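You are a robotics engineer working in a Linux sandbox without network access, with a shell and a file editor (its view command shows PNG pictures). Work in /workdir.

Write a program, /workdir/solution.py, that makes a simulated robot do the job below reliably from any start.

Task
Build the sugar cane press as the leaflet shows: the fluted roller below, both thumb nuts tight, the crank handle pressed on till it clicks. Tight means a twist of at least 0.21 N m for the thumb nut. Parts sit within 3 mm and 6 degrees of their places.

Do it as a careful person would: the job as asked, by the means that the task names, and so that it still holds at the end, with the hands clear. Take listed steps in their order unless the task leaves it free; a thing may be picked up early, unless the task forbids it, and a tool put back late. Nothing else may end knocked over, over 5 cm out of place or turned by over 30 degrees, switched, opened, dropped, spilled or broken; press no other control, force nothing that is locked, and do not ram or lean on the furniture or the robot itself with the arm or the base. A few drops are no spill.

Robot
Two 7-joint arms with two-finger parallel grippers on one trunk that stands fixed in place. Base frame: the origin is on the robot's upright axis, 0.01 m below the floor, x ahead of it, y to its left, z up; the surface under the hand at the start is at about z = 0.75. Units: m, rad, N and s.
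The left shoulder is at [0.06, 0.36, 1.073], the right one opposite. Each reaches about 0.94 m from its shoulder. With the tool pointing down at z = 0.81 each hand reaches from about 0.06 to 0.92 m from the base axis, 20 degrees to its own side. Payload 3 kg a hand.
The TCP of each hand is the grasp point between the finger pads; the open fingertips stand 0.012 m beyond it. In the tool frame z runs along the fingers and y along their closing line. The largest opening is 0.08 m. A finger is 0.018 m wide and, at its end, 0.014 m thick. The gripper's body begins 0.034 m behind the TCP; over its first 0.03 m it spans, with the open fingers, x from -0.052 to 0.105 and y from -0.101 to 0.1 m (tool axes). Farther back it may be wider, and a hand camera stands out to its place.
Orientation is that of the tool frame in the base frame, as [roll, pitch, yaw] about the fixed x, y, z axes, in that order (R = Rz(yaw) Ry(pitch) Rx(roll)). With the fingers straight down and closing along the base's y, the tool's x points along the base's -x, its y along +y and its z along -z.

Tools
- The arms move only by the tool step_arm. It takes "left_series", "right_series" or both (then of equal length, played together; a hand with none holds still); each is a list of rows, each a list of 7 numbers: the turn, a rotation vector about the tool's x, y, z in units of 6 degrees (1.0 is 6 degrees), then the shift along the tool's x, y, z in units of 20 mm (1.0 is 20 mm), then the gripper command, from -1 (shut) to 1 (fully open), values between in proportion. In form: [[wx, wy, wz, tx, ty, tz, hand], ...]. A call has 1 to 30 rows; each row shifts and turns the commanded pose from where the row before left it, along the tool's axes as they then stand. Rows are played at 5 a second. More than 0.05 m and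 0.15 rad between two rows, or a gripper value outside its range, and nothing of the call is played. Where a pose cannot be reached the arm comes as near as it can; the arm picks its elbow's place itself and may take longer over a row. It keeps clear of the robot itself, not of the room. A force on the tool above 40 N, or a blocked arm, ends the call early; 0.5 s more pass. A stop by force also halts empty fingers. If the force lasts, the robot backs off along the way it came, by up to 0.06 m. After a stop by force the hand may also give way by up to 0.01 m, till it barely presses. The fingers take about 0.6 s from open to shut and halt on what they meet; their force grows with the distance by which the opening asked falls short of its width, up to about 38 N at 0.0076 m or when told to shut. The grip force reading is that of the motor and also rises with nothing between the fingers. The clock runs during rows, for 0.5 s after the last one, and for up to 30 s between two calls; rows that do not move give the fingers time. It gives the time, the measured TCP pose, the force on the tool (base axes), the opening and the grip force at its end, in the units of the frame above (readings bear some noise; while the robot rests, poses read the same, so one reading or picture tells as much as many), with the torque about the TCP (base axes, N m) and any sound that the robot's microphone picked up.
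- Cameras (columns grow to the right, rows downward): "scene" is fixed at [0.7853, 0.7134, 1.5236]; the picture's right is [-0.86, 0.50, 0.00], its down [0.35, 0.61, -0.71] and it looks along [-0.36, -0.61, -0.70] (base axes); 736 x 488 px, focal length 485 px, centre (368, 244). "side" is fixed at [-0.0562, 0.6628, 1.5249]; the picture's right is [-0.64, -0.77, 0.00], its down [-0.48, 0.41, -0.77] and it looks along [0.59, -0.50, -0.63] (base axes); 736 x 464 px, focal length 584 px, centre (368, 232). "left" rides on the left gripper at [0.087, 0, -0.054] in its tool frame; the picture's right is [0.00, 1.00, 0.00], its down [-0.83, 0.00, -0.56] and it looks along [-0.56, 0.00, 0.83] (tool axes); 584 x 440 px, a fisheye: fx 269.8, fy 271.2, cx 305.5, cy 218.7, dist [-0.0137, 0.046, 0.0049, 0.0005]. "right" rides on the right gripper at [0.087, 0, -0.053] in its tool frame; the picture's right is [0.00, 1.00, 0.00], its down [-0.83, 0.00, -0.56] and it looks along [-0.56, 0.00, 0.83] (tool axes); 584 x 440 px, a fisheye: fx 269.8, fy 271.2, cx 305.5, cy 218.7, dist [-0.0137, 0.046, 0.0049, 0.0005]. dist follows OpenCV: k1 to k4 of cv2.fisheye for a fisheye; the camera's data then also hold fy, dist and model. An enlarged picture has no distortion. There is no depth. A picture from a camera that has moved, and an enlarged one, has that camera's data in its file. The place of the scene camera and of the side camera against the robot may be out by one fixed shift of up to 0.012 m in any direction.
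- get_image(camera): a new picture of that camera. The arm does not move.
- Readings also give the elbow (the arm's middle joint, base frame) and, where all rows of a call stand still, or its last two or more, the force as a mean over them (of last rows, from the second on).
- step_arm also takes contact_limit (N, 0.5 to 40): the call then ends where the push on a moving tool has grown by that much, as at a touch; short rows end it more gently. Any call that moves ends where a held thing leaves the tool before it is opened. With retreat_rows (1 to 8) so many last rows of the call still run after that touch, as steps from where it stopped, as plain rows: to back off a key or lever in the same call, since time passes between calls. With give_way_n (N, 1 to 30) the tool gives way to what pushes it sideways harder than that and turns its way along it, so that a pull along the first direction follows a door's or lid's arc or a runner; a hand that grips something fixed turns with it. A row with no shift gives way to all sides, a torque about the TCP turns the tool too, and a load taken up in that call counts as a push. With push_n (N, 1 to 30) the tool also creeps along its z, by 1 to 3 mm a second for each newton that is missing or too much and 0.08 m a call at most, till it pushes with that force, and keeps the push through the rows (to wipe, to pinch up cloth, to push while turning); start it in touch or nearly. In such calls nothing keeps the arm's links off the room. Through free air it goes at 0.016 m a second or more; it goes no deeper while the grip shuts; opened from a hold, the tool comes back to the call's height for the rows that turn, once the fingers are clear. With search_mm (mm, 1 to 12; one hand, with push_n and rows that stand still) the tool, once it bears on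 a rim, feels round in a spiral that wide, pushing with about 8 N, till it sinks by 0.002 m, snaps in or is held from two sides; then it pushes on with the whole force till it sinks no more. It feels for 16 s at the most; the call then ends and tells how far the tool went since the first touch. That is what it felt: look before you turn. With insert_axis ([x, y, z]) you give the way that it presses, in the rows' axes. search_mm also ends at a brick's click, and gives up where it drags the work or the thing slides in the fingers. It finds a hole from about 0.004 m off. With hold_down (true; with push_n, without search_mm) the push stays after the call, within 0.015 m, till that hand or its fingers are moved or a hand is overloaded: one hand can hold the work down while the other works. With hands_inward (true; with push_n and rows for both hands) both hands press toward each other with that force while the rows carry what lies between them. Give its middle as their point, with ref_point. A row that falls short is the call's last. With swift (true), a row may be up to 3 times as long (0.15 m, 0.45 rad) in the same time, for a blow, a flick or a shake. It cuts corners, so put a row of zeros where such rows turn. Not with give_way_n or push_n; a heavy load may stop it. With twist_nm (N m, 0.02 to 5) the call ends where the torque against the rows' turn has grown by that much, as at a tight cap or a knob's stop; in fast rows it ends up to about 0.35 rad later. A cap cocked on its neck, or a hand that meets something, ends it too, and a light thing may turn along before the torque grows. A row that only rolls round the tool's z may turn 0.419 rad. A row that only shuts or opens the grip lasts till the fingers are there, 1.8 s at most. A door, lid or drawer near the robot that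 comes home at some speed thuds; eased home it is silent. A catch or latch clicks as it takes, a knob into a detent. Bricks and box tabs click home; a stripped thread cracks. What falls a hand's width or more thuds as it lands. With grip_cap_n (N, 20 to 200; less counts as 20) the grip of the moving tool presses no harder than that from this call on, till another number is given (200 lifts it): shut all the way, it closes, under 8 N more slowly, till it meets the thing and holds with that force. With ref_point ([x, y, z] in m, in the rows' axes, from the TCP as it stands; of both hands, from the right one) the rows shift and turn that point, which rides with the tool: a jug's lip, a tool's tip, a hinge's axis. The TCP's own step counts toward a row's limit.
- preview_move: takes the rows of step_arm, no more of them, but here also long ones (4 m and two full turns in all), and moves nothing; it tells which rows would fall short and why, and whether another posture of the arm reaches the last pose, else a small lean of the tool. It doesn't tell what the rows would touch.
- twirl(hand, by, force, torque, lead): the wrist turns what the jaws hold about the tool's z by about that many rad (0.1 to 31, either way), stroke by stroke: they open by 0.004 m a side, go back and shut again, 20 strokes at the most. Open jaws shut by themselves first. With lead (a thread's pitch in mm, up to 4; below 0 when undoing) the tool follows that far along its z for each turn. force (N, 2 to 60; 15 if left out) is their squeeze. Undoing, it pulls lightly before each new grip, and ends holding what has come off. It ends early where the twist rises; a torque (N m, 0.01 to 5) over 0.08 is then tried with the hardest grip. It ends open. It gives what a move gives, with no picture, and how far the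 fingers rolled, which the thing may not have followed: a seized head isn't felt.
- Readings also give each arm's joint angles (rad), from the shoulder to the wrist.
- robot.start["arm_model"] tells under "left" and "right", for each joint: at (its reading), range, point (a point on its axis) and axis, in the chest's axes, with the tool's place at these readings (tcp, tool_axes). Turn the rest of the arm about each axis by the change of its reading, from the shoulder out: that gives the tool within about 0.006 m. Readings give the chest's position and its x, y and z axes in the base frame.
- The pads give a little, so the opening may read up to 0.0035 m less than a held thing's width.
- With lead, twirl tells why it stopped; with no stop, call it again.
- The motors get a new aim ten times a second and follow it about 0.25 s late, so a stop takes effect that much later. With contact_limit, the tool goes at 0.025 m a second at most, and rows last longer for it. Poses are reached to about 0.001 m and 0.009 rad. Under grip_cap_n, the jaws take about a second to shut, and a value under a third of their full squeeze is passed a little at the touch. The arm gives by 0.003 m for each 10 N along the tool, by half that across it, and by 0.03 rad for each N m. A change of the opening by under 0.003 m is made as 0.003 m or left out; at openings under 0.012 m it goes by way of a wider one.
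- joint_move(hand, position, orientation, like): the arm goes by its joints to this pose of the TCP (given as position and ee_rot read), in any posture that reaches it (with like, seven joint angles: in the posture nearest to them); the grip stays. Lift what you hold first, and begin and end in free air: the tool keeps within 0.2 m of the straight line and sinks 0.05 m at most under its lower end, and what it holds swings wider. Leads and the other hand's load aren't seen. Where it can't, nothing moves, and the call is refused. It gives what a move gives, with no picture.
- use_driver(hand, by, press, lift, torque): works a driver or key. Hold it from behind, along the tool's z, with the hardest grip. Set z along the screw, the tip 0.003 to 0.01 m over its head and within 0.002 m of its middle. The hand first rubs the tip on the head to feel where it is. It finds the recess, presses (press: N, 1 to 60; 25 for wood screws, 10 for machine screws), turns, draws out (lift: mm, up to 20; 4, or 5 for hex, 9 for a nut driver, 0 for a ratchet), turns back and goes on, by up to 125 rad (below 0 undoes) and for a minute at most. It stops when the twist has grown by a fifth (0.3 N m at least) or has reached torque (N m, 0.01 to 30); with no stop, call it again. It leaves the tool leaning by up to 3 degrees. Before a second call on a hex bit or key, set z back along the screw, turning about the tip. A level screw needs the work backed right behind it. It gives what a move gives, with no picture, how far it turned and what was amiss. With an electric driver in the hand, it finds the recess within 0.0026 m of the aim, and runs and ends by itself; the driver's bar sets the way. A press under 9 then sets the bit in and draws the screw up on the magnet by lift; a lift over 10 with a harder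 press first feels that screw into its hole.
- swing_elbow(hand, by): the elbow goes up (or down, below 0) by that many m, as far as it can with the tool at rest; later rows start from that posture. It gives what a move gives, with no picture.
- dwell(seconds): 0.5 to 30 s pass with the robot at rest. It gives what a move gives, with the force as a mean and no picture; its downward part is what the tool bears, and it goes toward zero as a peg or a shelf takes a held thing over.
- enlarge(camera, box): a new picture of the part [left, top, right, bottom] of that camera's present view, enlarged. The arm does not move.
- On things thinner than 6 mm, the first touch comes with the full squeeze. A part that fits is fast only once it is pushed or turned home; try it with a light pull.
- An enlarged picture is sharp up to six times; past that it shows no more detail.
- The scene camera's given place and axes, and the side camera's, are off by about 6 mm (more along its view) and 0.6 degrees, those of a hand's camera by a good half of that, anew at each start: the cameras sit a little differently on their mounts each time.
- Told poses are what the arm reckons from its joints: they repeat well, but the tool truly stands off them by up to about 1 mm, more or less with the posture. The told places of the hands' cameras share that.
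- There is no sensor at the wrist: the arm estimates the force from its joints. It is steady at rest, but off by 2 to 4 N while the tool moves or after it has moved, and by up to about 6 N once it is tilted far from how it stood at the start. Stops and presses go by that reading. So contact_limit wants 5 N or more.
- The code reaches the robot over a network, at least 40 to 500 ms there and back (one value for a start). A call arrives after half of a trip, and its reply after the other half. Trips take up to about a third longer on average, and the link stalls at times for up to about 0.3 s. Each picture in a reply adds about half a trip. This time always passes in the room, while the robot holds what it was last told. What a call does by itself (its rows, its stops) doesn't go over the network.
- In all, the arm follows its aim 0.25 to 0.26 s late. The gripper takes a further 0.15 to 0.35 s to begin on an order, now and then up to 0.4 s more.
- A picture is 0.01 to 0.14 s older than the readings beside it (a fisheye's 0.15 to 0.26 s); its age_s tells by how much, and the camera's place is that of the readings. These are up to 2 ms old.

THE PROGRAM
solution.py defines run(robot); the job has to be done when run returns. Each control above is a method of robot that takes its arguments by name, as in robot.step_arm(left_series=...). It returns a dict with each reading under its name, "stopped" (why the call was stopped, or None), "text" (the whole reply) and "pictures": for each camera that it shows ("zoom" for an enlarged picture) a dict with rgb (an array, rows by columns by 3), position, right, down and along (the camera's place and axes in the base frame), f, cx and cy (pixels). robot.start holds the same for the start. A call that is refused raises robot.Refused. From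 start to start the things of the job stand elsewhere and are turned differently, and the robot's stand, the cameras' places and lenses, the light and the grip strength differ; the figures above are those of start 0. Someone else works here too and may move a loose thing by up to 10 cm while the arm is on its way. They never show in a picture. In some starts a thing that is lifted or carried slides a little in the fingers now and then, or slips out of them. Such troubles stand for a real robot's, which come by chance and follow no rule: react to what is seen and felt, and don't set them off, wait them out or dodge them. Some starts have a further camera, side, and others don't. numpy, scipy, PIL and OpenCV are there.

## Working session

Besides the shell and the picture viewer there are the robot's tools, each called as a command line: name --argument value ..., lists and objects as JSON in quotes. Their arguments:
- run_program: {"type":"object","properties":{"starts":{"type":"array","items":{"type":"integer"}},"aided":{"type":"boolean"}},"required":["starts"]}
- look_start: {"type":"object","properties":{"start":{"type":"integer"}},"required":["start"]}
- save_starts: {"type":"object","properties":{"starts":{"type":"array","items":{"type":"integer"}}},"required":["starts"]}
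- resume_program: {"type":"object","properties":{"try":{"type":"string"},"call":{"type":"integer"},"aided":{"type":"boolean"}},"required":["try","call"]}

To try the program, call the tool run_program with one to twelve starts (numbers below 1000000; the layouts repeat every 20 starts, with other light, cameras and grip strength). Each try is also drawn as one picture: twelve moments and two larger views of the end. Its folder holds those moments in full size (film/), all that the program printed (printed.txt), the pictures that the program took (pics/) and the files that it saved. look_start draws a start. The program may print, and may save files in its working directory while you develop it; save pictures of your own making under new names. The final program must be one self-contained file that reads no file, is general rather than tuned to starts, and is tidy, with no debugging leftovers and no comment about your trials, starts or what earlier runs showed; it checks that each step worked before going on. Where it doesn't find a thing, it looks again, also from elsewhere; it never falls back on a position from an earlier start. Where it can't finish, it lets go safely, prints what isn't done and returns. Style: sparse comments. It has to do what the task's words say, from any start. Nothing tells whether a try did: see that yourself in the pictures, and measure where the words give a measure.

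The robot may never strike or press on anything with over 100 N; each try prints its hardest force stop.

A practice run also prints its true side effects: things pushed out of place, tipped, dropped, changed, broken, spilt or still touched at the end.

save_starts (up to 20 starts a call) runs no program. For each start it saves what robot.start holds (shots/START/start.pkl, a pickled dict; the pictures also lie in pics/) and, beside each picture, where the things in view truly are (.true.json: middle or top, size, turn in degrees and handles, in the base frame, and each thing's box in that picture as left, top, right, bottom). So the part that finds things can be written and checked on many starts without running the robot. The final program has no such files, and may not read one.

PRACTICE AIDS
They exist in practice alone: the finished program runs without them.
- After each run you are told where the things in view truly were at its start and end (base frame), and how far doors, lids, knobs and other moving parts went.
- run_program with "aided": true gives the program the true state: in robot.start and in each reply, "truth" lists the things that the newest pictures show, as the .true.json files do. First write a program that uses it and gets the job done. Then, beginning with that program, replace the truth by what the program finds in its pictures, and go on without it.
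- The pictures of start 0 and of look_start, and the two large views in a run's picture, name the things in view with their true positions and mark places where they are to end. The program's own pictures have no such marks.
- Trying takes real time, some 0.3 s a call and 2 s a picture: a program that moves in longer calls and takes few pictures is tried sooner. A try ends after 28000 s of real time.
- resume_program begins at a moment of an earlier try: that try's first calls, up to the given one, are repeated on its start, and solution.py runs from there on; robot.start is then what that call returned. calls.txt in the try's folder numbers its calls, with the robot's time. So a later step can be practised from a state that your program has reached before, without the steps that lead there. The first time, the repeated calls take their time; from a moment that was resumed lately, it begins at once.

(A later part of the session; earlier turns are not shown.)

```bash
cd /workdir && wc -l src/*.py && cat src/e_task.py
```

```text
   249 src/a_geom.py
   239 src/b_parts.py
   412 src/c_vision.py
   202 src/d_arm.py
   850 src/e_task.py
    54 src/x_collect.py
    76 src/x_dev.py
    23 src/x_run.py
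  2105 total
# ---------------------------------------------------------------- the job

@dataclasses.dataclass(eq=False)
class Transfer:
    """An arm takes a part, turned by its symmetry S, to its seat, onto a face on the table, or onward to the other hand.

    back: from where it is brought up to the goal. away: the way it is lifted. held: its pose in the tool's axes.
    """
    arm: Arm
    hold: Hold
    goal: np.ndarray
    back: np.ndarray
    cost: float
    stopover: bool = False
    onward: object = None
    part: Thing = None
    S: np.ndarray = None
    away: np.ndarray = None
    opening: float = None
    held: np.ndarray = None

    @property
    def grasp(self):
        return self.part.T @ self.S @ self.hold.G

    @property
    def holding(self):
        return self.hold.fits(self.arm.width)

    @property
    def load(self):
        return carry(self.held, self.part.model.point[::5])

    @property
    def T(self):
        return self.arm.T @ self.held


class Terrain:
    """How high things reach over each spot of the table, with their outlines widened by a margin."""
    CELL = 4 * MM

    def __init__(self, frame, things, margin):
        self.to_cells = np.diag([1 / self.CELL, 1 / self.CELL, 1, 1]) @ shift(0.7, 0.7) @ inv(frame)
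        patches, height = [], np.zeros((400, 300), np.float32)
        for thing in things:
            for shell in thing.model.shells:
                points = carry(self.to_cells @ thing.T, shell)
                patches += [(top, points[points[:, 2] > top - 0.02, :2]) for top in np.arange(points[:, 2].max(), 0, -0.02)]
        for top, points in sorted(patches, key=lambda patch: patch[0]):
            cv2.fillConvexPoly(height, cv2.convexHull(points.round().astype(np.int32)), float(top))
        size = 2 * round(margin / self.CELL) + 1
        self.height = cv2.dilate(height, cv2.getStructuringElement(cv2.MORPH_ELLIPSE, (size, size)))

    def headroom(self, points):
        cells = carry(self.to_cells, points)
        u, v = (np.clip(cells[..., k].round().astype(int), 0, self.height.shape[1 - k] - 1) for k in (0, 1))
        return cells[..., 2] - self.height[v, u]

    def least_headroom(self, poses, points):
        return np.array([self.headroom(carry(T, points)).min() for T in poses])


class Bench:
    """What is known of the table, and the moves over it."""

    def __init__(self, robot):
        state = dict(robot.start)
        self.arms = [Arm(robot, name, state) for name in ("right", "left")]
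        self.table, self.frame, self.carried = 0.75, None, None
        self.fixed, self.built, self.loose, self.missed, self.shunned = [], [], [], [], []

    def things(self, without=None):
        return [thing for thing in self.fixed + self.built + self.loose if thing is not without]

    def clearance(self, points, without=None, reach=0.008):
        reach = min(reach, points[:, 2].min() - self.table + 0.002)
        for thing in self.things(without):
            reach = thing.distance(points, reach)
        return reach

    def hand_clearance(self, T, width, part):
        return self.clearance(carry(T, np.vstack([HAND_BODY, finger_points(width)])), part)

    def spares_forearm(self, arm, poses):
        return self.clearance(np.vstack(arm.postures(poses)[2]), reach=0.07) > FOREARM_RADIUS + 0.01

    def release_room(self, T, width, part, most_short):
        """The hand's clearance on its way down to T, and how far short of T it has to stop for that."""
        for short in np.arange(0, most_short + MM / 2, MM):
            room = self.hand_clearance(shift(z=short) @ T, width, part)
            if room >= 2 * MM:
                break
        above = (self.hand_clearance(shift(z=short + z) @ T, width, part) for z in np.arange(0.01, 0.1, 0.015))
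        return min(room, *above), short

    def park(self, arm):
        middle = self.frame.T[1, 3] if self.frame else 0.0
        y = np.clip(middle - 0.42, -0.56, -0.4) if arm.name == "right" else 0.56
        goal = shift(0.35, y, self.table + 0.56) @ DOWN
        if apart(arm.T, goal)[0] > 0.03:
            with contextlib.suppress(Setback):
                arm.rise(self.table + 0.35)
            if arm.T[2, 3] < self.table + 0.25:
                arm.move(*self.route(arm, arm.T, pose(0.4 * offset(arm.T, goal)[:3]) @ arm.T))
            arm.swing(goal)

    def make_way(self, arm):
        self.park(next(other for other in self.arms if other is not arm))

    def route(self, arm, start, goal, load=None):
        """Up, across at the least height that clears everything, and down."""
        points = np.vstack([HAND_BODY[::4], finger_points(0.08)[::2], finger_points(0)[::2]])
        if load is not None:
            points = np.vstack([points, load])
        near = apart(start, goal)[0] < 0.08 and apart(start, goal)[1] < 0.3
        floor = max(T[2, 3] - carry(T, points)[:, 2].min() for T in (start, goal)) + (0.03 if near else 0.07)
        for height in self.table + floor + np.arange(0, 0.3, 0.02):
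            a, b = (shift(z=max(0, height - T[2, 3])) @ T for T in (start, goal))
            poses = [a, *arm.course([b], 0.025, 0.2, a, eased=False)]
            swept = np.vstack([carry(T, points) for T in poses])
            if self.clearance(swept, reach=0.02) >= 0.02 and self.spares_forearm(arm, poses):
                break
        return [a, b, goal]

    def travel(self, arm, goal):
        self.make_way(arm)
        arm.move(*self.route(arm, arm.T, goal))

    def on_bench(self, xs, ys):
        return carry(self.frame.T, [(x, y, 0) for x in xs for y in ys])

    def low_routes(self, transfer, goal):
        """Ways with one bend, first those that keep the load lowest over free table and away from its edge."""
        arm, start, load = transfer.arm, transfer.arm.T, transfer.load[::3]
        tight, terrain, broad = (Terrain(self.frame.T, self.things(), margin) for margin in (0.004, 0.016, FOREARM_RADIUS))
        points = np.vstack([HAND_BODY[::5], finger_points(transfer.hold.width)[::3], load])
        a, b = arm.split(start), arm.split(goal)
        bends = [a + t * (b - a) for t in (0.2, 0.5, 0.8)] + list(self.on_bench((-0.16, -0.1, 0, 0.12), np.arange(-0.3, 0.31, 0.075)))
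        bends = [arm.join(np.r_[bend[:2], self.table + 0.1, (a + share * (b - a))[3:]]) for bend in bends for share in (0, 0.5, 1)]
        routes = []
        for bend, strain in zip(bends, arm.postures(bends)[1]):
            if strain < 1.5:
                poses = np.array([start, *arm.course([bend, goal], 0.016, 0.12, eased=False)])
                headroom = np.r_[tight.least_headroom(poses[:2], points), terrain.least_headroom(poses[2:], points)]
                poses[:, 2, 3] = maximum_filter1d(poses[:, 2, 3] - headroom + 0.014, 3)
                middles = (poses @ transfer.held @ np.r_[transfer.part.model.middle, 1])[:, :3]
                drop = middles[:, 2] - self.table
                to_edge = carry(inv(self.frame.T), middles)[:, 0] - BENCH_TOP[0, 0]
                risk = drop + 0.1 * (terrain.headroom(middles) < drop - MM) + np.maximum(0.04 + drop - to_edge, 0)
                steps = np.linalg.norm(np.diff(middles, axis=0), axis=1).clip(0.016)
                routes.append((steps @ (risk[1:] + risk[:-1]) + 0.02 * strain, poses))
        routes = sorted(routes, key=lambda route: route[0])[:12]
        for k, (risk, poses) in enumerate(routes):
            lift = np.maximum(FOREARM_RADIUS + 0.02 - broad.headroom(arm.postures(poses)[2]).min(1), 0)
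            poses[:, 2, 3] = np.maximum(poses[:, 2, 3], maximum_filter1d((poses[:, 2, 3] + lift) * (lift > 0), 3))
            routes[k] = risk + 0.032 * lift.sum(), [*poses, goal]
        return [route for _, route in sorted(routes, key=lambda route: route[0])]

    def bring(self, transfer, goal):
        """Carries the held part to the goal."""
        arm, goal = transfer.arm, goal @ inv(transfer.held)
        for route in self.low_routes(transfer, goal)[::3]:
            if arm.reaches([*route[:-2:len(route) // 24 + 1], *route[-2:]]):
                note("  carry", len(route), [int((T[2, 3] - self.table) / MM) for T in route[::3]])  #dev
                chaos(transfer, route)  #dev
                return arm.move(*route, stride=0.03, eased=False)
        note("  carry high")  #dev
        return arm.move(*self.route(arm, arm.T, goal, transfer.load), stride=0.025)

    def go_look(self, target, distance, slant=0, turn=0, arms=None, screens=()):
        """Brings a camera to see the target past the screens, from about that slant and turn. Gives its arm, or None."""
        choices, ring = [], target + np.c_[arc(0, 0, 0.025, end=300, step=60), np.zeros(6)]
        for arm in arms or self.arms:
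            ways = list(itertools.product(range(-90, 91, 15), range(-24, 49, 8)))
            poses = [arm.aim(target, distance, arm.azimuth(target) + t * DEG, s * DEG) for t, s in ways]
            costs = arm.postures(poses)[1] + np.abs(np.subtract(ways, (turn, slant))) @ [0.02, 0.05]
            for k, screen in itertools.product(np.flatnonzero(costs < 5), screens):
                to_screen = inv(screen.T)
                costs[k] += 3 * screen.model.hides(carry(to_screen, ring), (to_screen @ poses[k] @ arm.camera)[:3, 3]).mean()
            choices += [(cost + np.linalg.norm(arm.T[:3, 3] - target), arm, T) for cost, T in zip(costs, poses)]
        tried = 0
        for cost, arm, T in sorted(choices, key=lambda choice: choice[0]):
            if np.isfinite(cost) and tried < 6 and self.hand_clearance(T, 0.08, None) >= 0.008 and self.spares_forearm(arm, [T]):
                tried += 1
                self.make_way(arm)
                if arm.reaches(self.route(arm, arm.T, T)):
                    self.travel(arm, T)
                    return arm
        return None

    def overviews(self, spots, arms, slant=0):
        found = (self.go_look(np.array([x, y, self.table]), 0.46, slant, 0, arms) for x, y in spots)
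        return [arm.view() for arm in found if arm]

    def close_ups(self, target, distance, radius=None):
        views, arms = [], None
        for slant, turn in ((0, 0), (24, 45), (24, -45)):
            arm = self.go_look(target, distance, slant, turn, arms, [self.frame])
            if arm:
                views, arms = views + [arm.view([target], radius) if radius else arm.view()], [arm]
        return views

    def find_frame(self):
        for spot in ((0.55, -0.1), (0.72, -0.2), (0.45, -0.35), (0.55, 0.15), (0.55, 0.4)):
            views = self.overviews([spot], self.arms[:1] if spot[1] < 0 else self.arms[1:])
            self.frame = find_frame(views, self.table) if views else None
            if self.frame:
                self.fixed = [self.frame]
                return
        raise Setback("the press frame wasn't found")

    def calibrate(self, arm):
        views = []
        for turn, slant in ((0, 5), (-60, 35), (0, 45), (60, 35), (30, 20), (-30, 20), (0, -10)):
            if self.go_look(carry(self.frame.T, [0, 0, 0.075]), 0.36, slant, turn, [arm]):
                views.append(arm.view(self.frame.points(20), 0.015))
                arm.frame = calibrate(self.frame.T, views, arm.mount) if len(views) >= 4 else None
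                if arm.frame is not None:
                    backward = np.argmax([fit(FRAME, arm.frame @ S, views, ANCHORED, 0.002)[1] for S in HALF_TURN])
                    self.frame.T, self.table = levelled(arm.frame @ HALF_TURN[backward]), arm.frame[2, 3]
                    if not backward:
                        note("calibrated", arm.name, show(arm.frame), arm.mount / MM)  #dev
                        return views
        raise Setback(f"the {arm.name} camera's views of the frame don't agree")

    def tour(self, arm, spread=1.0, slant=0):
        """Views of this arm's half of the table."""
        across = np.repeat((-0.04, -0.3) if arm.name == "right" else (0.18, 0.42), 2)
        spots = carry(self.frame.T, spread * np.c_[(-0.12, 0.12, 0.12, -0.12), across, np.zeros(4)])
        return self.overviews(spots[:, :2], [arm], slant)

    def survey(self):
        self.loose = []
        self.find_frame()
        close, views = [], []
        for arm in self.arms:
            close += self.calibrate(arm)
            views += self.tour(arm)
        leaflet = find_leaflet(views + close, self.frame.T)
        self.fixed += [leaflet, Thing(SURROUNDINGS, self.frame.T)]
        close.clear()
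        for part in find_parts(views, self.frame.T, [self.frame, leaflet]):
            self.adopt(part)
        self.fixed += [Thing(part.kind.rest, part.T) for part in self.loose if part.kind.rest]
        for kind in ORDER:
            for _ in kind.seats[len(self.at_hand(kind)):]:
                with contextlib.suppress(Setback):
                    self.search(kind, views=views)

    def screens(self, without=None):
        return [thing for thing in [self.frame, *self.built, *self.loose] if thing is not without]

    def at_hand(self, kind):
        return [part for part in self.loose if part.kind is kind and part.score > SURE]

    def adopt(self, part):
        """Adds a part to the loose ones, in place of those that were seen less clearly."""
        note("  found", part.kind.name, show(inv(self.frame.T) @ part.T), round(part.score, 2))  #dev
        self.loose = [other for other in self.loose if other.score > SURE or not part.overlaps(other)] + [part]
        alike = sorted((other for other in self.loose if other.kind is part.kind), key=lambda other: -other.score)
        for extra in alike[len(part.kind.seats) - sum(other.kind is part.kind for other in self.built):]:
            self.loose.remove(extra)

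    def misses(self, part):
        """How often such a part was sought in vain at that place."""
        return sum(part.kind is other.kind and part.overlaps(other) for other in self.missed)

    def review(self, views):
        """Follows the loose parts that the views show. Gives those that are no longer there."""
        gone = []
        for part in self.loose:
            near = best_views(part.model, part.T, views, self.screens(part), 0.8)
            seen = self.sighting(part, near, 0.009) if near else part
            if seen.score > max(SURE, part.score - 0.2):
                part.T, part.score = seen.T, seen.score
            elif near:
                note("  gone", part.kind.name, round(seen.score, 2))  #dev
                part.score = min(seen.score, SURE)
                gone.append(part)
        return gone

    def spot(self, kind, views, lifts=(0.004,), guess=None):
        """The likeliest part of this kind that isn't known yet."""
        known = [thing for thing in self.things() if thing.model is not SURROUNDINGS and (not thing.kind or thing.score > SURE)]
        found = find_tumbled(kind, views, self.frame.T, known, lifts)
< truncated lines 297-574 >
...       giver, taker = giving.arm, taking.arm
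        self.bring(giving, giving.goal)
        self.see_in_hand(giving, [giver.view(carry(giver.T, giving.load), 0.02)])
        T = taker.frame @ inv(giver.frame) @ giving.T @ taking.S
        taker.opening = 0.04
        taker.move(T @ taking.hold.G @ shift(z=-0.12), T @ taking.hold.G @ shift(z=-0.04))
        seen, score, _ = fit(part.model, T, [taker.view(carry(T, part.model.point[::5]), 0.02)], ANCHORED, 0.004,
                             [hand_screen(giver.T, giver.width)])
        note("  handover", round(score, 2), offset(T, seen) * UNITS)  #dev
        T = seen if score > 0.5 else T
        taker.grip(taking.hold.wide)
        if not taker.feel(T @ taking.hold.G, 9):
            taker.grip(0.0)
        note("  taken", taker.width, taker.force, giver.force)  #dev
        if not taking.hold.fits(taker.width):
            taker.grip(taking.hold.wide)
            taker.move(taker.T @ shift(z=-0.12))
            self.park(taker)
            raise Setback(f"the {part.kind.name} couldn't be handed over")
        taking.held, self.carried = inv(taker.T) @ T, taking
        part.T, taking.S = pose(part.middle, self.frame.T[:3, :3]), UPRIGHT
        giver.grip(giving.opening)
        giver.move(giver.T @ shift(z=-0.02), giver.T @ shift(z=-0.1), stride=0.02)
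        self.park(giver)
        return taking

    def plans(self, parts, endings):
        """Choices of transfers: straight to the seat, by the other hand, by the table, and clearing a neighbour away."""
        yield [self.transfers(part, endings) for part in parts]
        yield [self.transfers(part, self.handovers(part, endings)) for part in parts]
        yield [self.transfers(part, self.stopovers(part, endings)) for part in parts]
        gaps = {other: other.distance(parts[0].points(5), 0.07) for other in self.loose if other is not parts[0]}
        for other in sorted(gaps, key=gaps.get):
            if gaps[other] < 0.07:
                yield [self.transfers(other, self.stopovers(other, self.endings(other.kind, other.kind.seats[-1])))]

    def fetch(self, kind, seat):
        """Picks up a part so that it can go into the seat, taking a new grip on the way where needed."""
        for _ in range(7):
            if not self.at_hand(kind):
                self.search(kind)
            parts = self.at_hand(kind)
            transfer = next(filter(None, map(self.first_in_reach, self.plans(parts, self.endings(kind, seat)))), None)
            self.shunned = [(transfer.arm, transfer.grasp)] if transfer else []
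            if not transfer:
                dump(self, 100 + DEV["calls"])  #dev
                raise self.lose(parts[0], "can't be taken as it seems to lie")
            self.pick(transfer)
            if transfer.onward:
                return self.hand_over(transfer)
            if not transfer.stopover:
                return transfer
            self.put_down(transfer, transfer.goal)
        raise Setback(f"no grip takes the {kind.name} to its seat")


class Assembly(Bench):
    def line_up(self, transfer, seat):
        """Sees the held part and the frame in the same pictures. Gives the seat's pose."""
        arm, points = transfer.arm, carry(transfer.arm.T, transfer.load)
        views = [arm.view(points, 0.02), arm.view(np.vstack([points, self.frame.points(20)]), 0.01)]
        self.see_in_hand(transfer, views)
        part = Thing(transfer.part.model, transfer.T)
        frame, score, _ = fit(FRAME, arm.frame, views, ANCHORED, 0.003, [part, *self.built])
        note("  frame", round(score, 2), offset(arm.frame @ seat, frame @ seat) * UNITS)  #dev
        for v in views: snap("line", v, part, Thing(FRAME, frame))  #dev
        return (frame if score > 0.4 else arm.frame) @ seat

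    def insert(self, transfer, seat):
        """Lines the held part up and feels it into its guides. Gives the seat's pose."""
        arm, kind = transfer.arm, transfer.part.kind
        out, (far, near) = self.way_out(kind), kind.stages
        self.bring(transfer, pose(far * out) @ arm.frame @ seat)
        points = kind.model.point
        marks = [[0, 0, 0], [0, -0.015, 0]] if kind is CRANK else points[points[:, 2] < 2 * MM][::7]
        goal = self.line_up(transfer, seat)
        arm.settle(pose(far * out) @ goal @ inv(transfer.held), carry(transfer.held, marks), 1.2 * MM, out)
        if arm.feel(pose((near - far) * out) @ arm.T, 9):
            arm.move(pose(0.004 * out) @ arm.T)
        for aside in (0, 0, 0.8 * MM, -0.8 * MM):
            goal = self.line_up(transfer, seat)
            tool = pose(aside * unit(np.cross(arm.T[:3, 1], out))) @ goal @ inv(transfer.held)
            room, short = self.release_room(self.frame.T @ seat @ inv(transfer.held), transfer.hold.loose, None, kind.short)
            if room < 0:
                raise Setback(f"the {kind.name} has shifted too far in the hand")
            arm.settle(pose(near * out) @ tool, carry(transfer.held, marks), kind.play, out)
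            note("  settled", show(inv(goal) @ transfer.T), arm.force)  #dev
            end = pose(((short or -3 * MM) - (transfer.T - goal)[:3, 3] @ out) * out) @ arm.T
            for _ in range(3):
                arm.feel(end, 8)
                gap = (transfer.T - goal)[:3, 3] @ out
                note("  lowered", show(inv(goal) @ transfer.T), arm.force, "wanted", round(short / MM))  #dev
                if gap < (kind.short if kind is NUT else short) + 2.5 * MM or gap > near - 9 * MM:
                    break
            if gap < kind.short + 2.5 * MM:
                return goal
            arm.move(pose((near - gap) * out) @ arm.T)
        raise Setback(f"the {kind.name} doesn't go in")

    def click_on(self, transfer, goal):
        """Presses the crank on till it snaps, then draws it back so that the roller sits midway."""
        arm, out = transfer.arm, self.way_out(CRANK)
        for force in (12, 19, 25, 30):
            reply = arm.play([arm.T] * 12, push_n=force, insert_axis=[*map(float, -out @ arm.T[:3, :3])])
            note("  pushed", force, show(inv(goal) @ transfer.T), arm.force)  #dev
            if clicked(reply):
                for _ in range(10):
                    depth, push = (goal - transfer.T)[:3, 3] @ out, arm.force @ out
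                    if depth > 0.6 * MM and push > -3:
                        arm.play([pose((depth + max(push - 3, 0) * 0.3 * MM) * out) @ arm.T], pause=2)
                        note("  drawn back", show(inv(goal) @ transfer.T), arm.force)  #dev
                return
        raise Setback("the crank handle didn't click")

    def seating(self, arm, part, seat):
        """How far the part sits from its seat, as a nudge in the press's axes, seen from above."""
        arm.opening = 0.08
        arm.rise(max(arm.T[2, 3] + 0.002, self.table + 0.21))
        home, screens = arm.frame @ seat, self.screens(part)
        views = [arm.view(carry(home, part.model.point[::5]), 0.025)]
        home = fit(FRAME, arm.frame, views, ANCHORED / 2, 0.003, [Thing(part.model, home), *screens[1:]])[0] @ seat
        T, score, _ = fit(part.model, home, views, RESTING, 0.003, screens)
        high = sweep(part.model, shift(z=0.018) @ home, views, grid(z=(0.015, MM)), MM, screens)
        high, rival, _ = fit(part.model, high, views, GUIDED, 0.002, screens)
        note("  seated", round(score, 2), show(inv(home) @ T), "high", round(rival, 2), show(inv(home) @ high))  #dev
        T = high if rival > score + 0.05 else T
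        snap("seat", views[0], Thing(part.model, T))  #dev
        if max(score, rival) < 0.4:
            raise Setback(f"the {part.kind.name} isn't in its seat", part)
        return T, home

    def reach_for(self, poses, width, part=None):
        """Takes the hand that best reaches one of the tool poses to 5 cm above it. Gives the arm and the pose."""
        choices = [(strain + 0.3 * np.linalg.norm(offset(arm.T, T)[:3]), arm, T)
                   for arm in self.arms for strain, T in zip(arm.postures(poses)[1], poses) if np.isfinite(strain)]
        for _, arm, T in sorted(choices, key=lambda choice: choice[0]):
            if self.release_room(T, width, part, 0)[0] >= 2 * MM:
                self.make_way(arm)
                T = arm.frame @ inv(self.frame.T) @ T
                if arm.reaches(self.route(arm, arm.T, T)):
                    arm.opening = width
                    self.travel(arm, shift(z=0.05) @ T)
                    return arm, T
        raise Setback("neither hand reaches the press")

    def tighten(self, nut, seat):
        """Runs the nut down and turns on till it resists with well over the twist asked for."""
        poses = [self.frame.T @ seat @ shift(z=0.016) @ rz(yaw * DEG) @ DOWN for yaw in range(0, 360, 30)]
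        arm, T = self.reach_for(poses, 0.04, nut)
        seen, home = self.seating(arm, nut, seat)
        T = pose(home[:3, 3] + 0.0145 * UP, T[:3, :3])
        arm.opening = 0.04
        arm.move(shift(z=0.032) @ T)
        arm.settle(shift(z=0.032) @ T, [[0, 0, 0]], 0.3 * MM)
        arm.feel(shift(z=max((seen - home)[2, 3], 0) - 0.0315) @ arm.T, 9)

        def resists(angle, squeeze, torque):
            reply = arm.call("twirl", hand=arm.name, by=angle, force=squeeze, torque=torque, lead=1.0)
            note("  twirl", torque, reply.get("fingers rolled"), reply.get("strokes"), (arm.T - home)[:3, 3] / MM, arm.force)  #dev
            return "twist" in str(reply["stopped"])

        for _ in range(4):
            if resists(14, 20, 0.25):
                break
            arm.move(shift(z=(arm.T - T)[2, 3]) @ T)
        for torque in (0.36, 0.3, 0.25):
            arm.move(T)
            tight = resists(1.5, 60, torque)
            if tight:
                break
        arm.move(shift(z=0.05) @ arm.T)
        if not tight or apart(*self.seating(arm, nut, seat))[0] > 2.5 * MM:
            raise Setback("the thumb nut isn't tight")

    def hang(self, crank, seat):
        """Brings the crank's handle straight down between the closing fingers."""
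        crank.T = self.frame.T @ seat @ ry(90 * DEG)
        poses = [self.frame.T @ seat @ shift(0, -0.055, -0.047) @ rz(90 * DEG) @ ry(-tilt * DEG) @ DOWN for tilt in (22, 30, 38)]
        poses += [self.frame.T @ seat @ shift(0, -0.06, -0.047) @ rz(-90 * DEG) @ ry(tilt * DEG) @ DOWN for tilt in (38, 45)]
        arm, T = self.reach_for(poses, 0.08)
        arm.feel(T, 9)
        for opening in (0.06, 0.042, 0.025, 0.04):
            arm.grip(opening)
            note("  hang", arm.width, arm.force, offset(T, arm.T) * UNITS)  #dev
        arm.opening = 0.08
        arm.move(arm.T @ shift(z=-0.06))
        views = [arm.view(crank.points(5), 0.025)]
        steps = grid(y=(0.003, MM), ry=(40 * DEG, 2 * DEG)) @ in_axes(self.frame.T[:3, :3]).T
        T = sweep(crank.model, crank.T, views, steps, 0.002, self.screens(crank), crank.T[:3, 3])
        T, score, _ = fit(crank.model, T, views, HINGED, 0.003, self.screens(crank), self.frame.T[:3, :3])
        note("  hung", round(score, 2), offset(crank.T, T) * UNITS)  #dev
        snap("hang", views[0], Thing(crank.model, T))  #dev
        if score < 0.35 or apart(crank.T, T)[1] > 5 * DEG:
            raise Setback("the crank handle doesn't hang straight down")

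    def place(self, kind, seat):
        """Takes a loose part of this kind and puts it into the seat."""
        transfer = self.fetch(kind, seat)
        part = Thing(kind.model, transfer.goal, kind)
        try:
            goal = self.insert(transfer, inv(self.frame.T) @ transfer.goal)
            if kind is CRANK:
                self.click_on(transfer, goal)
        except Dropped: raise  #dev
        except Setback:
            over_seat = np.linalg.norm((transfer.T - transfer.goal)[:2, 3]) < 0.01
            if transfer.holding or kind is CRANK or not over_seat:
                raise
        self.let_go(transfer.arm, 0.06 if kind is CRANK else transfer.hold.loose)
        if kind is not CRANK:
            seen, home = self.seating(transfer.arm, part, seat)
            distance, angle = apart(seen, home)
            if distance > (9 if kind is NUT else 2.3) * MM or angle > 4 * DEG:
                part.T = seen
                self.loose.append(part)
                raise Setback(f"the {kind.name} sits {distance / MM:.1f} mm off")
        return part

    def recover(self, lost):
        """Puts back what is held, clears the hands and finds what was lost."""
        transfer = self.carried
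        if transfer and transfer.holding:
            self.put_back(transfer)
        elif transfer:
            lost, self.carried = Thing(transfer.part.model, transfer.T, transfer.part.kind), None
        for arm in self.arms:
            with contextlib.suppress(Setback):
                arm.rise(self.table + 0.25)
                arm.opening = 0.08
            if not lost:
                self.park(arm)
        if lost:
            self.search(lost.kind, lost.middle)

    def persist(self, step, *arguments):
        for tries_left in range(7, -1, -1):
            try:
                if self.carried:
                    raise Setback("a hand isn't free")
                return step(*arguments)
            except Setback as setback:
                note("SETBACK", setback)  #dev
                if DEV.get("drops") is not None and DROPS and tries_left < 4: raise  #dev
                if not tries_left:
                    raise
                print(f"Trying again: {setback}.")
                with contextlib.suppress(Setback):
                    self.recover(setback.lost)

    def install(self, kind, seat):
        part = self.persist(self.place, kind, seat)
        self.built.append(part)
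        if kind in (NUT, CRANK):
            self.persist(self.tighten if kind is NUT else self.hang, part, seat)

    def stand_clear(self):
        """Sets down what is held, on the spot if need be, and takes both hands away."""
        transfer = self.carried
        if transfer and transfer.holding:
            with contextlib.suppress(Setback):
                self.put_back(transfer)
        if self.carried and transfer.holding:
            with contextlib.suppress(Setback):
                transfer.arm.feel(shift(z=self.table - transfer.arm.T[2, 3]) @ transfer.arm.T, 7)
                self.let_go(transfer.arm, transfer.opening)
        for arm in self.arms:
            with contextlib.suppress(Setback):
                self.park(arm)


def clicked(reply):
    return any(word in str(reply.get("heard")) for word in ("snap", "click"))


def run(robot):
    job = Assembly(robot)
    steps = [(kind, seat) for kind in ORDER for seat in kind.seats]
    try:
        job.persist(job.survey)
        while steps:
            job.install(*steps[0])
            del steps[0]
    except Setback as setback:
        print(f"Giving up: {setback}.")
    finally:
        job.stand_clear()
        print(f"Not done: {', '.join(kind.name for kind, _ in steps)}." if steps else "The press is built.")
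```

```bash
cd /workdir && cat final.py mk.py ed.py && cat src/x_run.py
```

```text
import re
src=''.join(open('src/'+f).read() for f in ('a_geom.py','b_parts.py','c_vision.py','d_arm.py','e_task.py'))
src=''.join(l for l in src.splitlines(True) if not l.rstrip().endswith('#dev'))
src=re.sub(r'\n+(# -{20})',r'\n\n\n\1',src).rstrip()+'\n'
open('solution.py','w').write(src); print(len(src.splitlines()))
import os,sys,base64,pickle
# mk.py LAST [run_dir step]
src=''.join(open('src/'+f).read() for f in ('a_geom.py','b_parts.py','c_vision.py','d_arm.py','e_task.py','x_dev.py'))
open('core.py','w').write(src)
st=''
if len(sys.argv)>2:
    b=open('runs/%s/state%02d.pkl'%(sys.argv[2],int(sys.argv[3])),'rb').read(); st=base64.b64encode(b).decode(); print('resume at call',pickle.loads(b)['calls'])
open('solution.py','w').write(src+'STATE=%r\nLAST=%s\nDROPS=%s\n'%(st,sys.argv[1],os.environ.get('DROPS','{}'))+open('src/x_run.py').read())
def edit(p,*pairs):
    s=open(p).read()
    for a,b in pairs:
        assert s.count(a)==1,(p,s.count(a),a)
        s=s.replace(a,b)
    open(p,'w').write(s)
def block(p,start,end,new):
    s=open(p).read(); assert s.count(start)==1,(s.count(start),start)
    i=s.index(start); j=s.index(end,i+len(start)) if end else len(s)
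    open(p,'w').write(s[:i]+new+s[j:])
def run(robot):
    DEV.update(log=open('log.txt', 'w'), calls=0, drops=dict(DROPS), rng=np.random.default_rng(int(robot.start['left_position'][0] * 1e4)))
    robot = Spy(robot); t0 = time.time()
    try:
        if STATE:
            d = pickle.loads(base64.b64decode(STATE)); job = restore(robot, d); first = d['step']
        else:
            job = Assembly(robot); job.survey(); first = 0
        DEV['job'] = job
        steps = [(kind, seat) for kind in ORDER for seat in kind.seats]
        for n in range(first, LAST):
            DEV['step'] = n; dump(job, n); note("STEP", n, steps[n][0].name, DEV['t'], round(time.time() - t0))
            try: job.install(*steps[n])
            except Setback as e:
                note("FAILED", n, e)
                if not DROPS or n in (2, 3, 7) or job.carried: raise
                job.built.append(Thing(steps[n][0].model, shift(2.0), steps[n][0]))
        dump(job, LAST)
        for a in job.arms: job.park(a)
        note('DONE', DEV['t'], round(time.time() - t0))
    except Exception as e:
        traceback.print_exc(file=DEV['log']); print('EXC', e)
    DEV['log'].close()
```

```bash
cd /workdir && sed -n 292,580p src/e_task.py
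```

```text
        """Sets of views, each with the heights at which to seek: near the place, on the press, all over the table."""
        if views:
            yield views, [0.004]
        if place is not None:
            yield self.close_ups(np.r_[place[:2], self.table + 0.02], 0.4), [0.004]
            if np.linalg.norm((place - self.frame.middle)[:2]) < 0.15:
                yield self.close_ups(self.frame.middle, 0.36), np.arange(0.01, 0.18, 0.026)
        for way, arm in itertools.product(((1, 0), (1.3, 16), (0.7, -16)), self.arms):
            yield self.tour(arm, *way), [0.004]

    def search(self, kind, place=None, views=None):
        """Finds a part in any pose, looks at it closely, and follows up what it has pushed aside."""
        count = len(self.at_hand(kind))
        if place is None:
            place = next((part.middle for part in self.loose if part.kind is kind and part.score <= SURE), None)
        for views, lifts in self.lookouts(place, views):
            self.review(views)
            if len(self.at_hand(kind)) > count:
                return
            guess = self.spot(kind, views, lifts)
            note("  guess", kind.name, round(guess.score, 2), guess.T is not None and show(inv(self.frame.T) @ guess.T))  #dev
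            if guess.score > 0.48:
                views = self.close_ups(guess.middle, 0.3, kind.model.radius + 0.075)
                gone, part = self.review(views), self.spot(kind, views, [guess.bottom - self.table], guess)
                if part.score > SURE:
                    for v in views[1:2]: snap("found", v, part)  #dev
                    self.adopt(part)
                    for moved in (self.spot(other.kind, views) for other in gone):
                        if moved.score > SURE + 0.07:
                            self.adopt(moved)
                    return
                self.missed.append(guess)
        raise Setback(f"no {kind.name} is in sight")

    def effort(self, poses, fair=True):
        """For each arm and tool pose, the cost of working there; infinite where it can't."""
        poses, terrain = np.array(poses), Terrain(self.frame.T, self.things(), 0.07)
        costs = np.full((2, *poses.shape[:-2]), np.inf)
        fair = fair & (poses[..., 2, 2] < -0.55) & (np.abs(poses[..., 2, 1]) < 0.55)
        for cost, arm in zip(costs, self.arms if fair.any() else ()):
            _, strain, forearm = arm.postures(poses[fair])
            for k in np.flatnonzero(np.isfinite(strain) & (terrain.headroom(forearm).min(1) < 0.07)):
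                room = self.clearance(forearm[k], reach=0.07)
                strain[k] += 150 * (0.07 - room) if room > FOREARM_RADIUS else np.inf
            cost[fair] = 0.4 * (strain + arm.postures(shift(z=0.1) @ poses[fair])[1] + np.arccos(-poses[fair][:, 2, 2].clip(-1)))
        return costs

    def way_out(self, kind):
        return -self.frame.T[:3, 1] if kind is CRANK else UP

    def endings(self, kind, seat):
        """The ways of holding a part in its seat."""
        back = kind.stages[0] * self.way_out(kind)
        goals = [self.frame.T @ seat @ ry(roll * DEG) for roll in ((0, 20, -20, 180, 160, 200) if kind is CRANK else (0,))]
        costs, found = self.effort([[goal @ hold.G for hold in kind.fitting] for goal in goals]), []
        for g, h in np.argwhere(np.isfinite(costs).any(0)):
            hold = kind.fitting[h]
            room, short = self.release_room(goals[g] @ hold.G, hold.loose, None, kind.short)
            extra = hold.cost + 0.05 * (8 - room / MM) * (short == 0) + 0.03 * short / MM
            found += [Transfer(arm, hold, goals[g], back, cost + extra)
                      for arm, cost in zip(self.arms, costs[:, g, h]) if np.isfinite(cost) and room >= 2 * MM]
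        return found

    def free_spots(self, part, count=3):
        spots = self.on_bench(np.arange(-0.16, 0.25, 0.02), np.arange(-0.46, 0.47, 0.02))
        taken = [-Terrain(self.frame.T, self.things(part), margin).headroom(spots)
                 for margin in (part.model.radius + 0.025, 0.07, 0.1, 0.13, 0.17)]
        reach = [np.abs(np.linalg.norm(spots[:, :2] - arm.pivots[0, :2], axis=1) - 0.55) for arm in self.arms]
        costs = 9 * (taken[0] > MM) + sum(taken) + sum(np.maximum(reach, 0.08)) + 0.2 * np.linalg.norm(spots - part.middle, axis=1)
        for _ in range(count):
            if costs.min() < 9:
                spot = spots[costs.argmin()]
                costs += 9 * (np.linalg.norm(spots - spot, axis=1) < 0.13)
                yield spot

    def stopovers(self, part, endings):
        """Ways of setting the part down on the table, costed by all the new grips that its seat is then away."""
        kind, terrain = part.kind, Terrain(self.frame.T, self.things(part), 0.008)
        moving = [hold for hold in kind.moving if kind.model.distance(carry(hold.G, HAND_BODY), 4 * MM) >= 4 * MM]
        stops = [pose(spot) @ rz(heading(self.frame.T) + yaw) @ face for spot in self.free_spots(part)
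                 for face, period in kind.faces if np.abs(face[2, :3]).max() > 0.99
                 for yaw in np.arange(0, period - 0.01, 30 * DEG)]
        if not (moving and stops and endings):
            return []
        goals = np.array([[T @ S for S in kind.symmetries] for T in stops])

        def costs(holds):
            """By arm, stop, symmetry and hold."""
            poses = goals[:, :, None] @ [hold.G for hold in holds]
            fair = (poses[..., 2, 2] < -0.55) & (np.abs(poses[..., 2, 1]) < 0.1)
            for h, hold in enumerate(holds):
                points = np.vstack([HAND_BODY[::2], finger_points(hold.wide)])
                fair[fair[..., h], h] = terrain.least_headroom(poses[fair[..., h], h], points) > 0.5 * MM
            return self.effort(poses, fair) + [hold.cost for hold in holds]

        last, grips = costs(kind.fitting).min(2), costs(moving)
        to_go = np.min([last[self.arms.index(way.arm), :, kind.fitting.index(way.hold)] + way.cost for way in endings], 0)
        for _ in range(3):
            onward = (grips.min(2) + to_go[:, None]).min(1, keepdims=True)
            to_go = np.minimum(to_go, (grips.min(2) + onward).min((0, 2)) + 2)
        totals = grips + to_go[:, None, None] + 2
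        return [Transfer(arm, hold, goals[n, totals[a, n, :, h].argmin()], 0.03 * UP, totals[a, n, :, h].min(), True)
                for a, arm in enumerate(self.arms) for h, hold in enumerate(moving)
                for n in totals[a, :, :, h].min(1).argsort()[:3] if np.isfinite(totals[a, n, :, h].min())]

    def handovers(self, part, endings):
        """Ways of raising the part aslant toward the other hand."""
        place = shift(0.52, self.frame.T[1, 3] + 0.27, self.table + 0.2)
        found = []
        for arm, hold in itertools.product(self.arms, part.kind.moving if part.kind is PLATE else ()):
            goal = place @ rx(arm.sign * 45 * DEG) @ rz(arm.sign * 90 * DEG) @ DOWN @ inv(hold.G)
            takings = [dataclasses.replace(way, part=part, S=S) for way in endings for S in HALF_TURN
                       if way.arm is not arm and way.hold.G[2, 2] < -0.999]
            for way in takings:
                way.cost += way.arm.postures([goal @ way.S @ way.hold.G])[1][0]
            onward = min(takings, key=lambda way: way.cost, default=None)
            if onward and np.isfinite(onward.cost):
                found.append(Transfer(arm, hold, goal, 0 * UP, onward.cost, onward=onward))
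        return found

    def transfers(self, part, endings):
        """Ways of picking the part up for one of the endings, the best first."""
        holds = list(dict.fromkeys(way.hold for way in endings))
        picks = [[part.T @ S @ hold.G for S in part.kind.symmetries] for hold in holds]
        costs, sunk = self.effort(picks) if holds else None, self.clearance(part.points(4), part, 0)

        @functools.cache
        def approach(h, s):
            """The cost of the tight spots on the way to a grasp, the side to come from, and the opening."""
            T = picks[h][s]
            for n, opening in enumerate((holds[h].wide, holds[h].loose)):
                room = self.hand_clearance(T, opening, None)
                sides = [UP, unit(UP - T[:3, 2]), -T[:3, 2], unit(-T[:3, 2] * (2, 2, 1))] if room >= 2.2 * MM else []
                for k, away in enumerate(sides):
                    way = (self.hand_clearance(pose(d * away) @ T, opening, None) for d in (0.015, 0.035, 0.06, 0.09))
                    least = min(room, *way)
                    lifted = np.vstack([part.points(4) + d * away for d in np.arange(0.01, 0.095, 0.01)])
                    if least >= 2.2 * MM and self.clearance(lifted, part, 0) > min(sunk, -1.5 * MM):
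                        return 0.1 * (8 - least / MM + k + 6 * n), away, opening
            return None, None, None

        queue = [(way.cost + cost, False, k, holds.index(way.hold), s) for k, way in enumerate(endings)
                 for s, cost in enumerate(costs[self.arms.index(way.arm), holds.index(way.hold)]) if np.isfinite(cost)]
        heapq.heapify(queue)
        while queue:
            cost, checked, k, h, s = heapq.heappop(queue)
            extra, away, opening = approach(h, s)
            if checked:
                yield dataclasses.replace(endings[k], cost=cost, part=part, S=part.kind.symmetries[s],
                                          away=away, opening=opening, held=inv(holds[h].G))
            elif away is not None:
                heapq.heappush(queue, (cost + extra, True, k, h, s))

    def first_in_reach(self, choices):
        """The cheapest of the transfers that the arms' own preview agrees to."""
        refused = list(self.shunned)
        for transfer in heapq.merge(*choices, key=lambda way: way.cost):
            arm, ends = transfer.arm, (transfer.grasp, transfer.goal @ transfer.hold.G)
            if len(refused) >= 10:
                break
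            if any(arm is other and np.less(apart(T, bad), (0.02, 0.3)).all() for other, bad in refused for T in ends):
                continue
            note("  plan", arm.name, "stop" * transfer.stopover, "cost %.2f" % transfer.cost, "width", transfer.hold.width, *((arm.split(T) * np.r_[UNITS, 1 / DEG]).round() for T in ends))  #dev
            self.make_way(arm)
            near = pose(0.09 * transfer.away) @ ends[0]
            there = [*self.route(arm, arm.T, near), ends[0]]
            onward = [*self.route(arm, near, pose(transfer.back) @ ends[1], transfer.load), ends[1]]
            if arm.reaches(there + onward):
                return transfer
            refused.append((arm, ends[arm.reaches(there)]))
        return None

    def sighting(self, part, views, reach):
        """The part as the views show it within reach of where it lay."""
        steps = grid(x=(reach, 0.0015), y=(reach, 0.0015), rz=(6 * DEG, 2 * DEG))
        T = sweep(part.model, part.T, views, steps, 0.002, self.screens(part))
        return likeness(part.kind, T, views, self.screens(part), part.usual, ON_TABLE if part.usual else STANDING)

    def lose(self, part, why="isn't where it was seen"):
        self.loose.remove(part)
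        self.missed.append(part)
        return Setback(f"the {part.kind.name} {why}", part)

    def pick(self, transfer):
        """Looks at the part from two sides and takes it."""
        arm, part, hold, views = transfer.arm, transfer.part, transfer.hold, []

        def room(*poses):
            return min(self.hand_clearance(T, 0.08, None) for T in poses)

        for first in (True, False):
            T, close = (pose(height * transfer.away) @ transfer.grasp for height in (0.09, 0.055))
            if first:
                arm.opening = 0.08 if room(T) >= 4 * MM else transfer.opening
                sides = [T @ shift(y=y) for y in (0.04, -0.04, 0)]
                cramped = [9 * (room(T @ shift(y=y), T @ shift(y=y / 2)) < 0.008) for y in (0.04, -0.04)]
                self.travel(arm, sides[np.argmin(arm.postures(sides)[1] + [*cramped, 5])])
            else:
                arm.move(*[T, close][:1 + (room(close) >= 4 * MM)], stride=0.02)
            views.append(arm.view(part.points(5), 0.015))
            seen = self.sighting(part, views[-1:], 0.009)
            note("  sighted", round(seen.score, 2), offset(part.T, seen.T) * UNITS)  #dev
            snap("pick", views[-1], seen)  #dev
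            if seen.score < max(0.3, (0.48 if first else 0.4) - 0.07 * self.misses(part)):
                raise self.lose(part)
            views = views[-1:] if np.linalg.norm(seen.middle - part.middle) > 2 * MM else views
            part.T = seen.T
        part.T = fit(part.model, part.T, views, STANDING, 0.002, self.screens(part))[0]
        grasp = transfer.grasp
        if self.hand_clearance(grasp, transfer.opening, part) < MM:
            raise Setback(f"no room to take the {part.kind.name} this way")
        arm.grip(transfer.opening)
        arm.move(pose(0.04 * transfer.away) @ grasp)
        arm.feel(grasp, 9)
        if apart(arm.T, grasp)[0] < 3.5 * MM:
            arm.grip(0.0)
        note("  gripped", offset(grasp, arm.T) * UNITS, "width %.1f" % (arm.width / MM), arm.read("finger_force"))  #dev
        if not hold.fits(arm.width):
            arm.grip(transfer.opening)
            arm.move(pose(0.09 * transfer.away) @ grasp, stride=0.02)
            raise self.lose(part)
        self.loose.remove(part)
        held = inv(arm.T) @ part.T @ transfer.S
        transfer.held, self.carried = shift(y=-(held @ hold.G)[1, 3]) @ held, transfer
        if transfer.away is not UP:
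            arm.move(pose(0.09 * transfer.away) @ arm.T, stride=0.015)

    def see_in_hand(self, transfer, views):
        """Updates the held part's pose in the hand; it may have slid or swung between the pads."""
        arm, model, screens = transfer.arm, transfer.part.model, self.screens()
        axes = arm.T[:3, :3]
        fits = [fit(model, transfer.T, views, GRIPPED, 0.002, screens, axes)]
        for steps in (grid(x=(0.002, MM), z=(0.009, MM), ry=(2 * DEG, 2 * DEG)),
                      grid(x=(0.009, MM), z=(0.009, MM), ry=(16 * DEG, 2 * DEG))):
            slid = sweep(model, transfer.T, views, steps @ in_axes(axes).T, 0.0015, screens, arm.T[:3, 3])
            fits.append(fit(model, slid, views, GRIPPED, 0.002, screens, axes))
        k = np.argmax([score - doubt for (_, score, _), doubt in zip(fits, (0, 0.06, 0.18))])  #dev
        note("  in hand", *(round(f[1], 2) for f in fits), offset(transfer.held, inv(arm.T) @ fits[k][0]) * UNITS, "SLID" * k)  #dev
        T, score, _ = fits[np.argmax([score - doubt for (_, score, _), doubt in zip(fits, (0, 0.06, 0.18))])]
        if score < 0.35:
            for v in views: snap("bad", v, Thing(model, T))  #dev
            raise Setback(f"the {transfer.part.kind.name} isn't seen in the hand")
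        transfer.held = inv(arm.T) @ T

    def let_go(self, arm, opening):
        self.carried = None
        arm.grip(opening)
        arm.move(shift(z=0.05) @ arm.T)

    def put_down(self, transfer, goal):
        arm, part = transfer.arm, transfer.part
        self.bring(transfer, shift(z=0.03) @ goal)
        with contextlib.suppress(Setback):
            self.see_in_hand(transfer, [arm.view(carry(arm.T, transfer.load), 0.02)])
        above = shift(z=0.03) @ goal @ inv(transfer.held)
        if not arm.feel(above, 9) and part.kind is PLATE:
            arm.settle(above, transfer.held[None, :3, 3], 0.4 * MM)
        arm.feel(shift(z=-0.033) @ arm.T, 7)
        note("  put down", offset(goal, transfer.T) * UNITS)  #dev
        part.T, part.usual = goal, part.usual and transfer.away is UP and not transfer.stopover
        self.loose.append(part)
        self.let_go(arm, transfer.opening)

    def put_back(self, transfer):
        """Sets the held part down as it lay: where it lay if it came straight up from there, else on a free spot."""
        part, T = transfer.part, transfer.part.T @ transfer.S
        for spot in self.free_spots(part, 1) if transfer.away is not UP else ():
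            T = pose(spot) @ part.model.standing(pose(turn=T[:3, :3]))
        self.put_down(transfer, T)

    def hand_over(self, giving):
        taking, part = giving.onward, giving.part
        giver, taker = giving.arm, taking.arm
        self.bring(giving, giving.goal)
        self.see_in_hand(giving, [giver.view(carry(giver.T, giving.load), 0.02)])
        T = taker.frame @ inv(giver.frame) @ giving.T @ taking.S
        taker.opening = 0.04
        taker.move(T @ taking.hold.G @ shift(z=-0.12), T @ taking.hold.G @ shift(z=-0.04))
        seen, score, _ = fit(part.model, T, [taker.view(carry(T, part.model.point[::5]), 0.02)], ANCHORED, 0.004,
                             [hand_screen(giver.T, giver.width)])
        note("  handover", round(score, 2), offset(T, seen) * UNITS)  #dev
        T = seen if score > 0.5 else T
        taker.grip(taking.hold.wide)
        if not taker.feel(T @ taking.hold.G, 9):
            taker.grip(0.0)
        note("  taken", taker.width, taker.force, giver.force)  #dev
        if not taking.hold.fits(taker.width):
            taker.grip(taking.hold.wide)
            taker.move(taker.T @ shift(z=-0.12))
```

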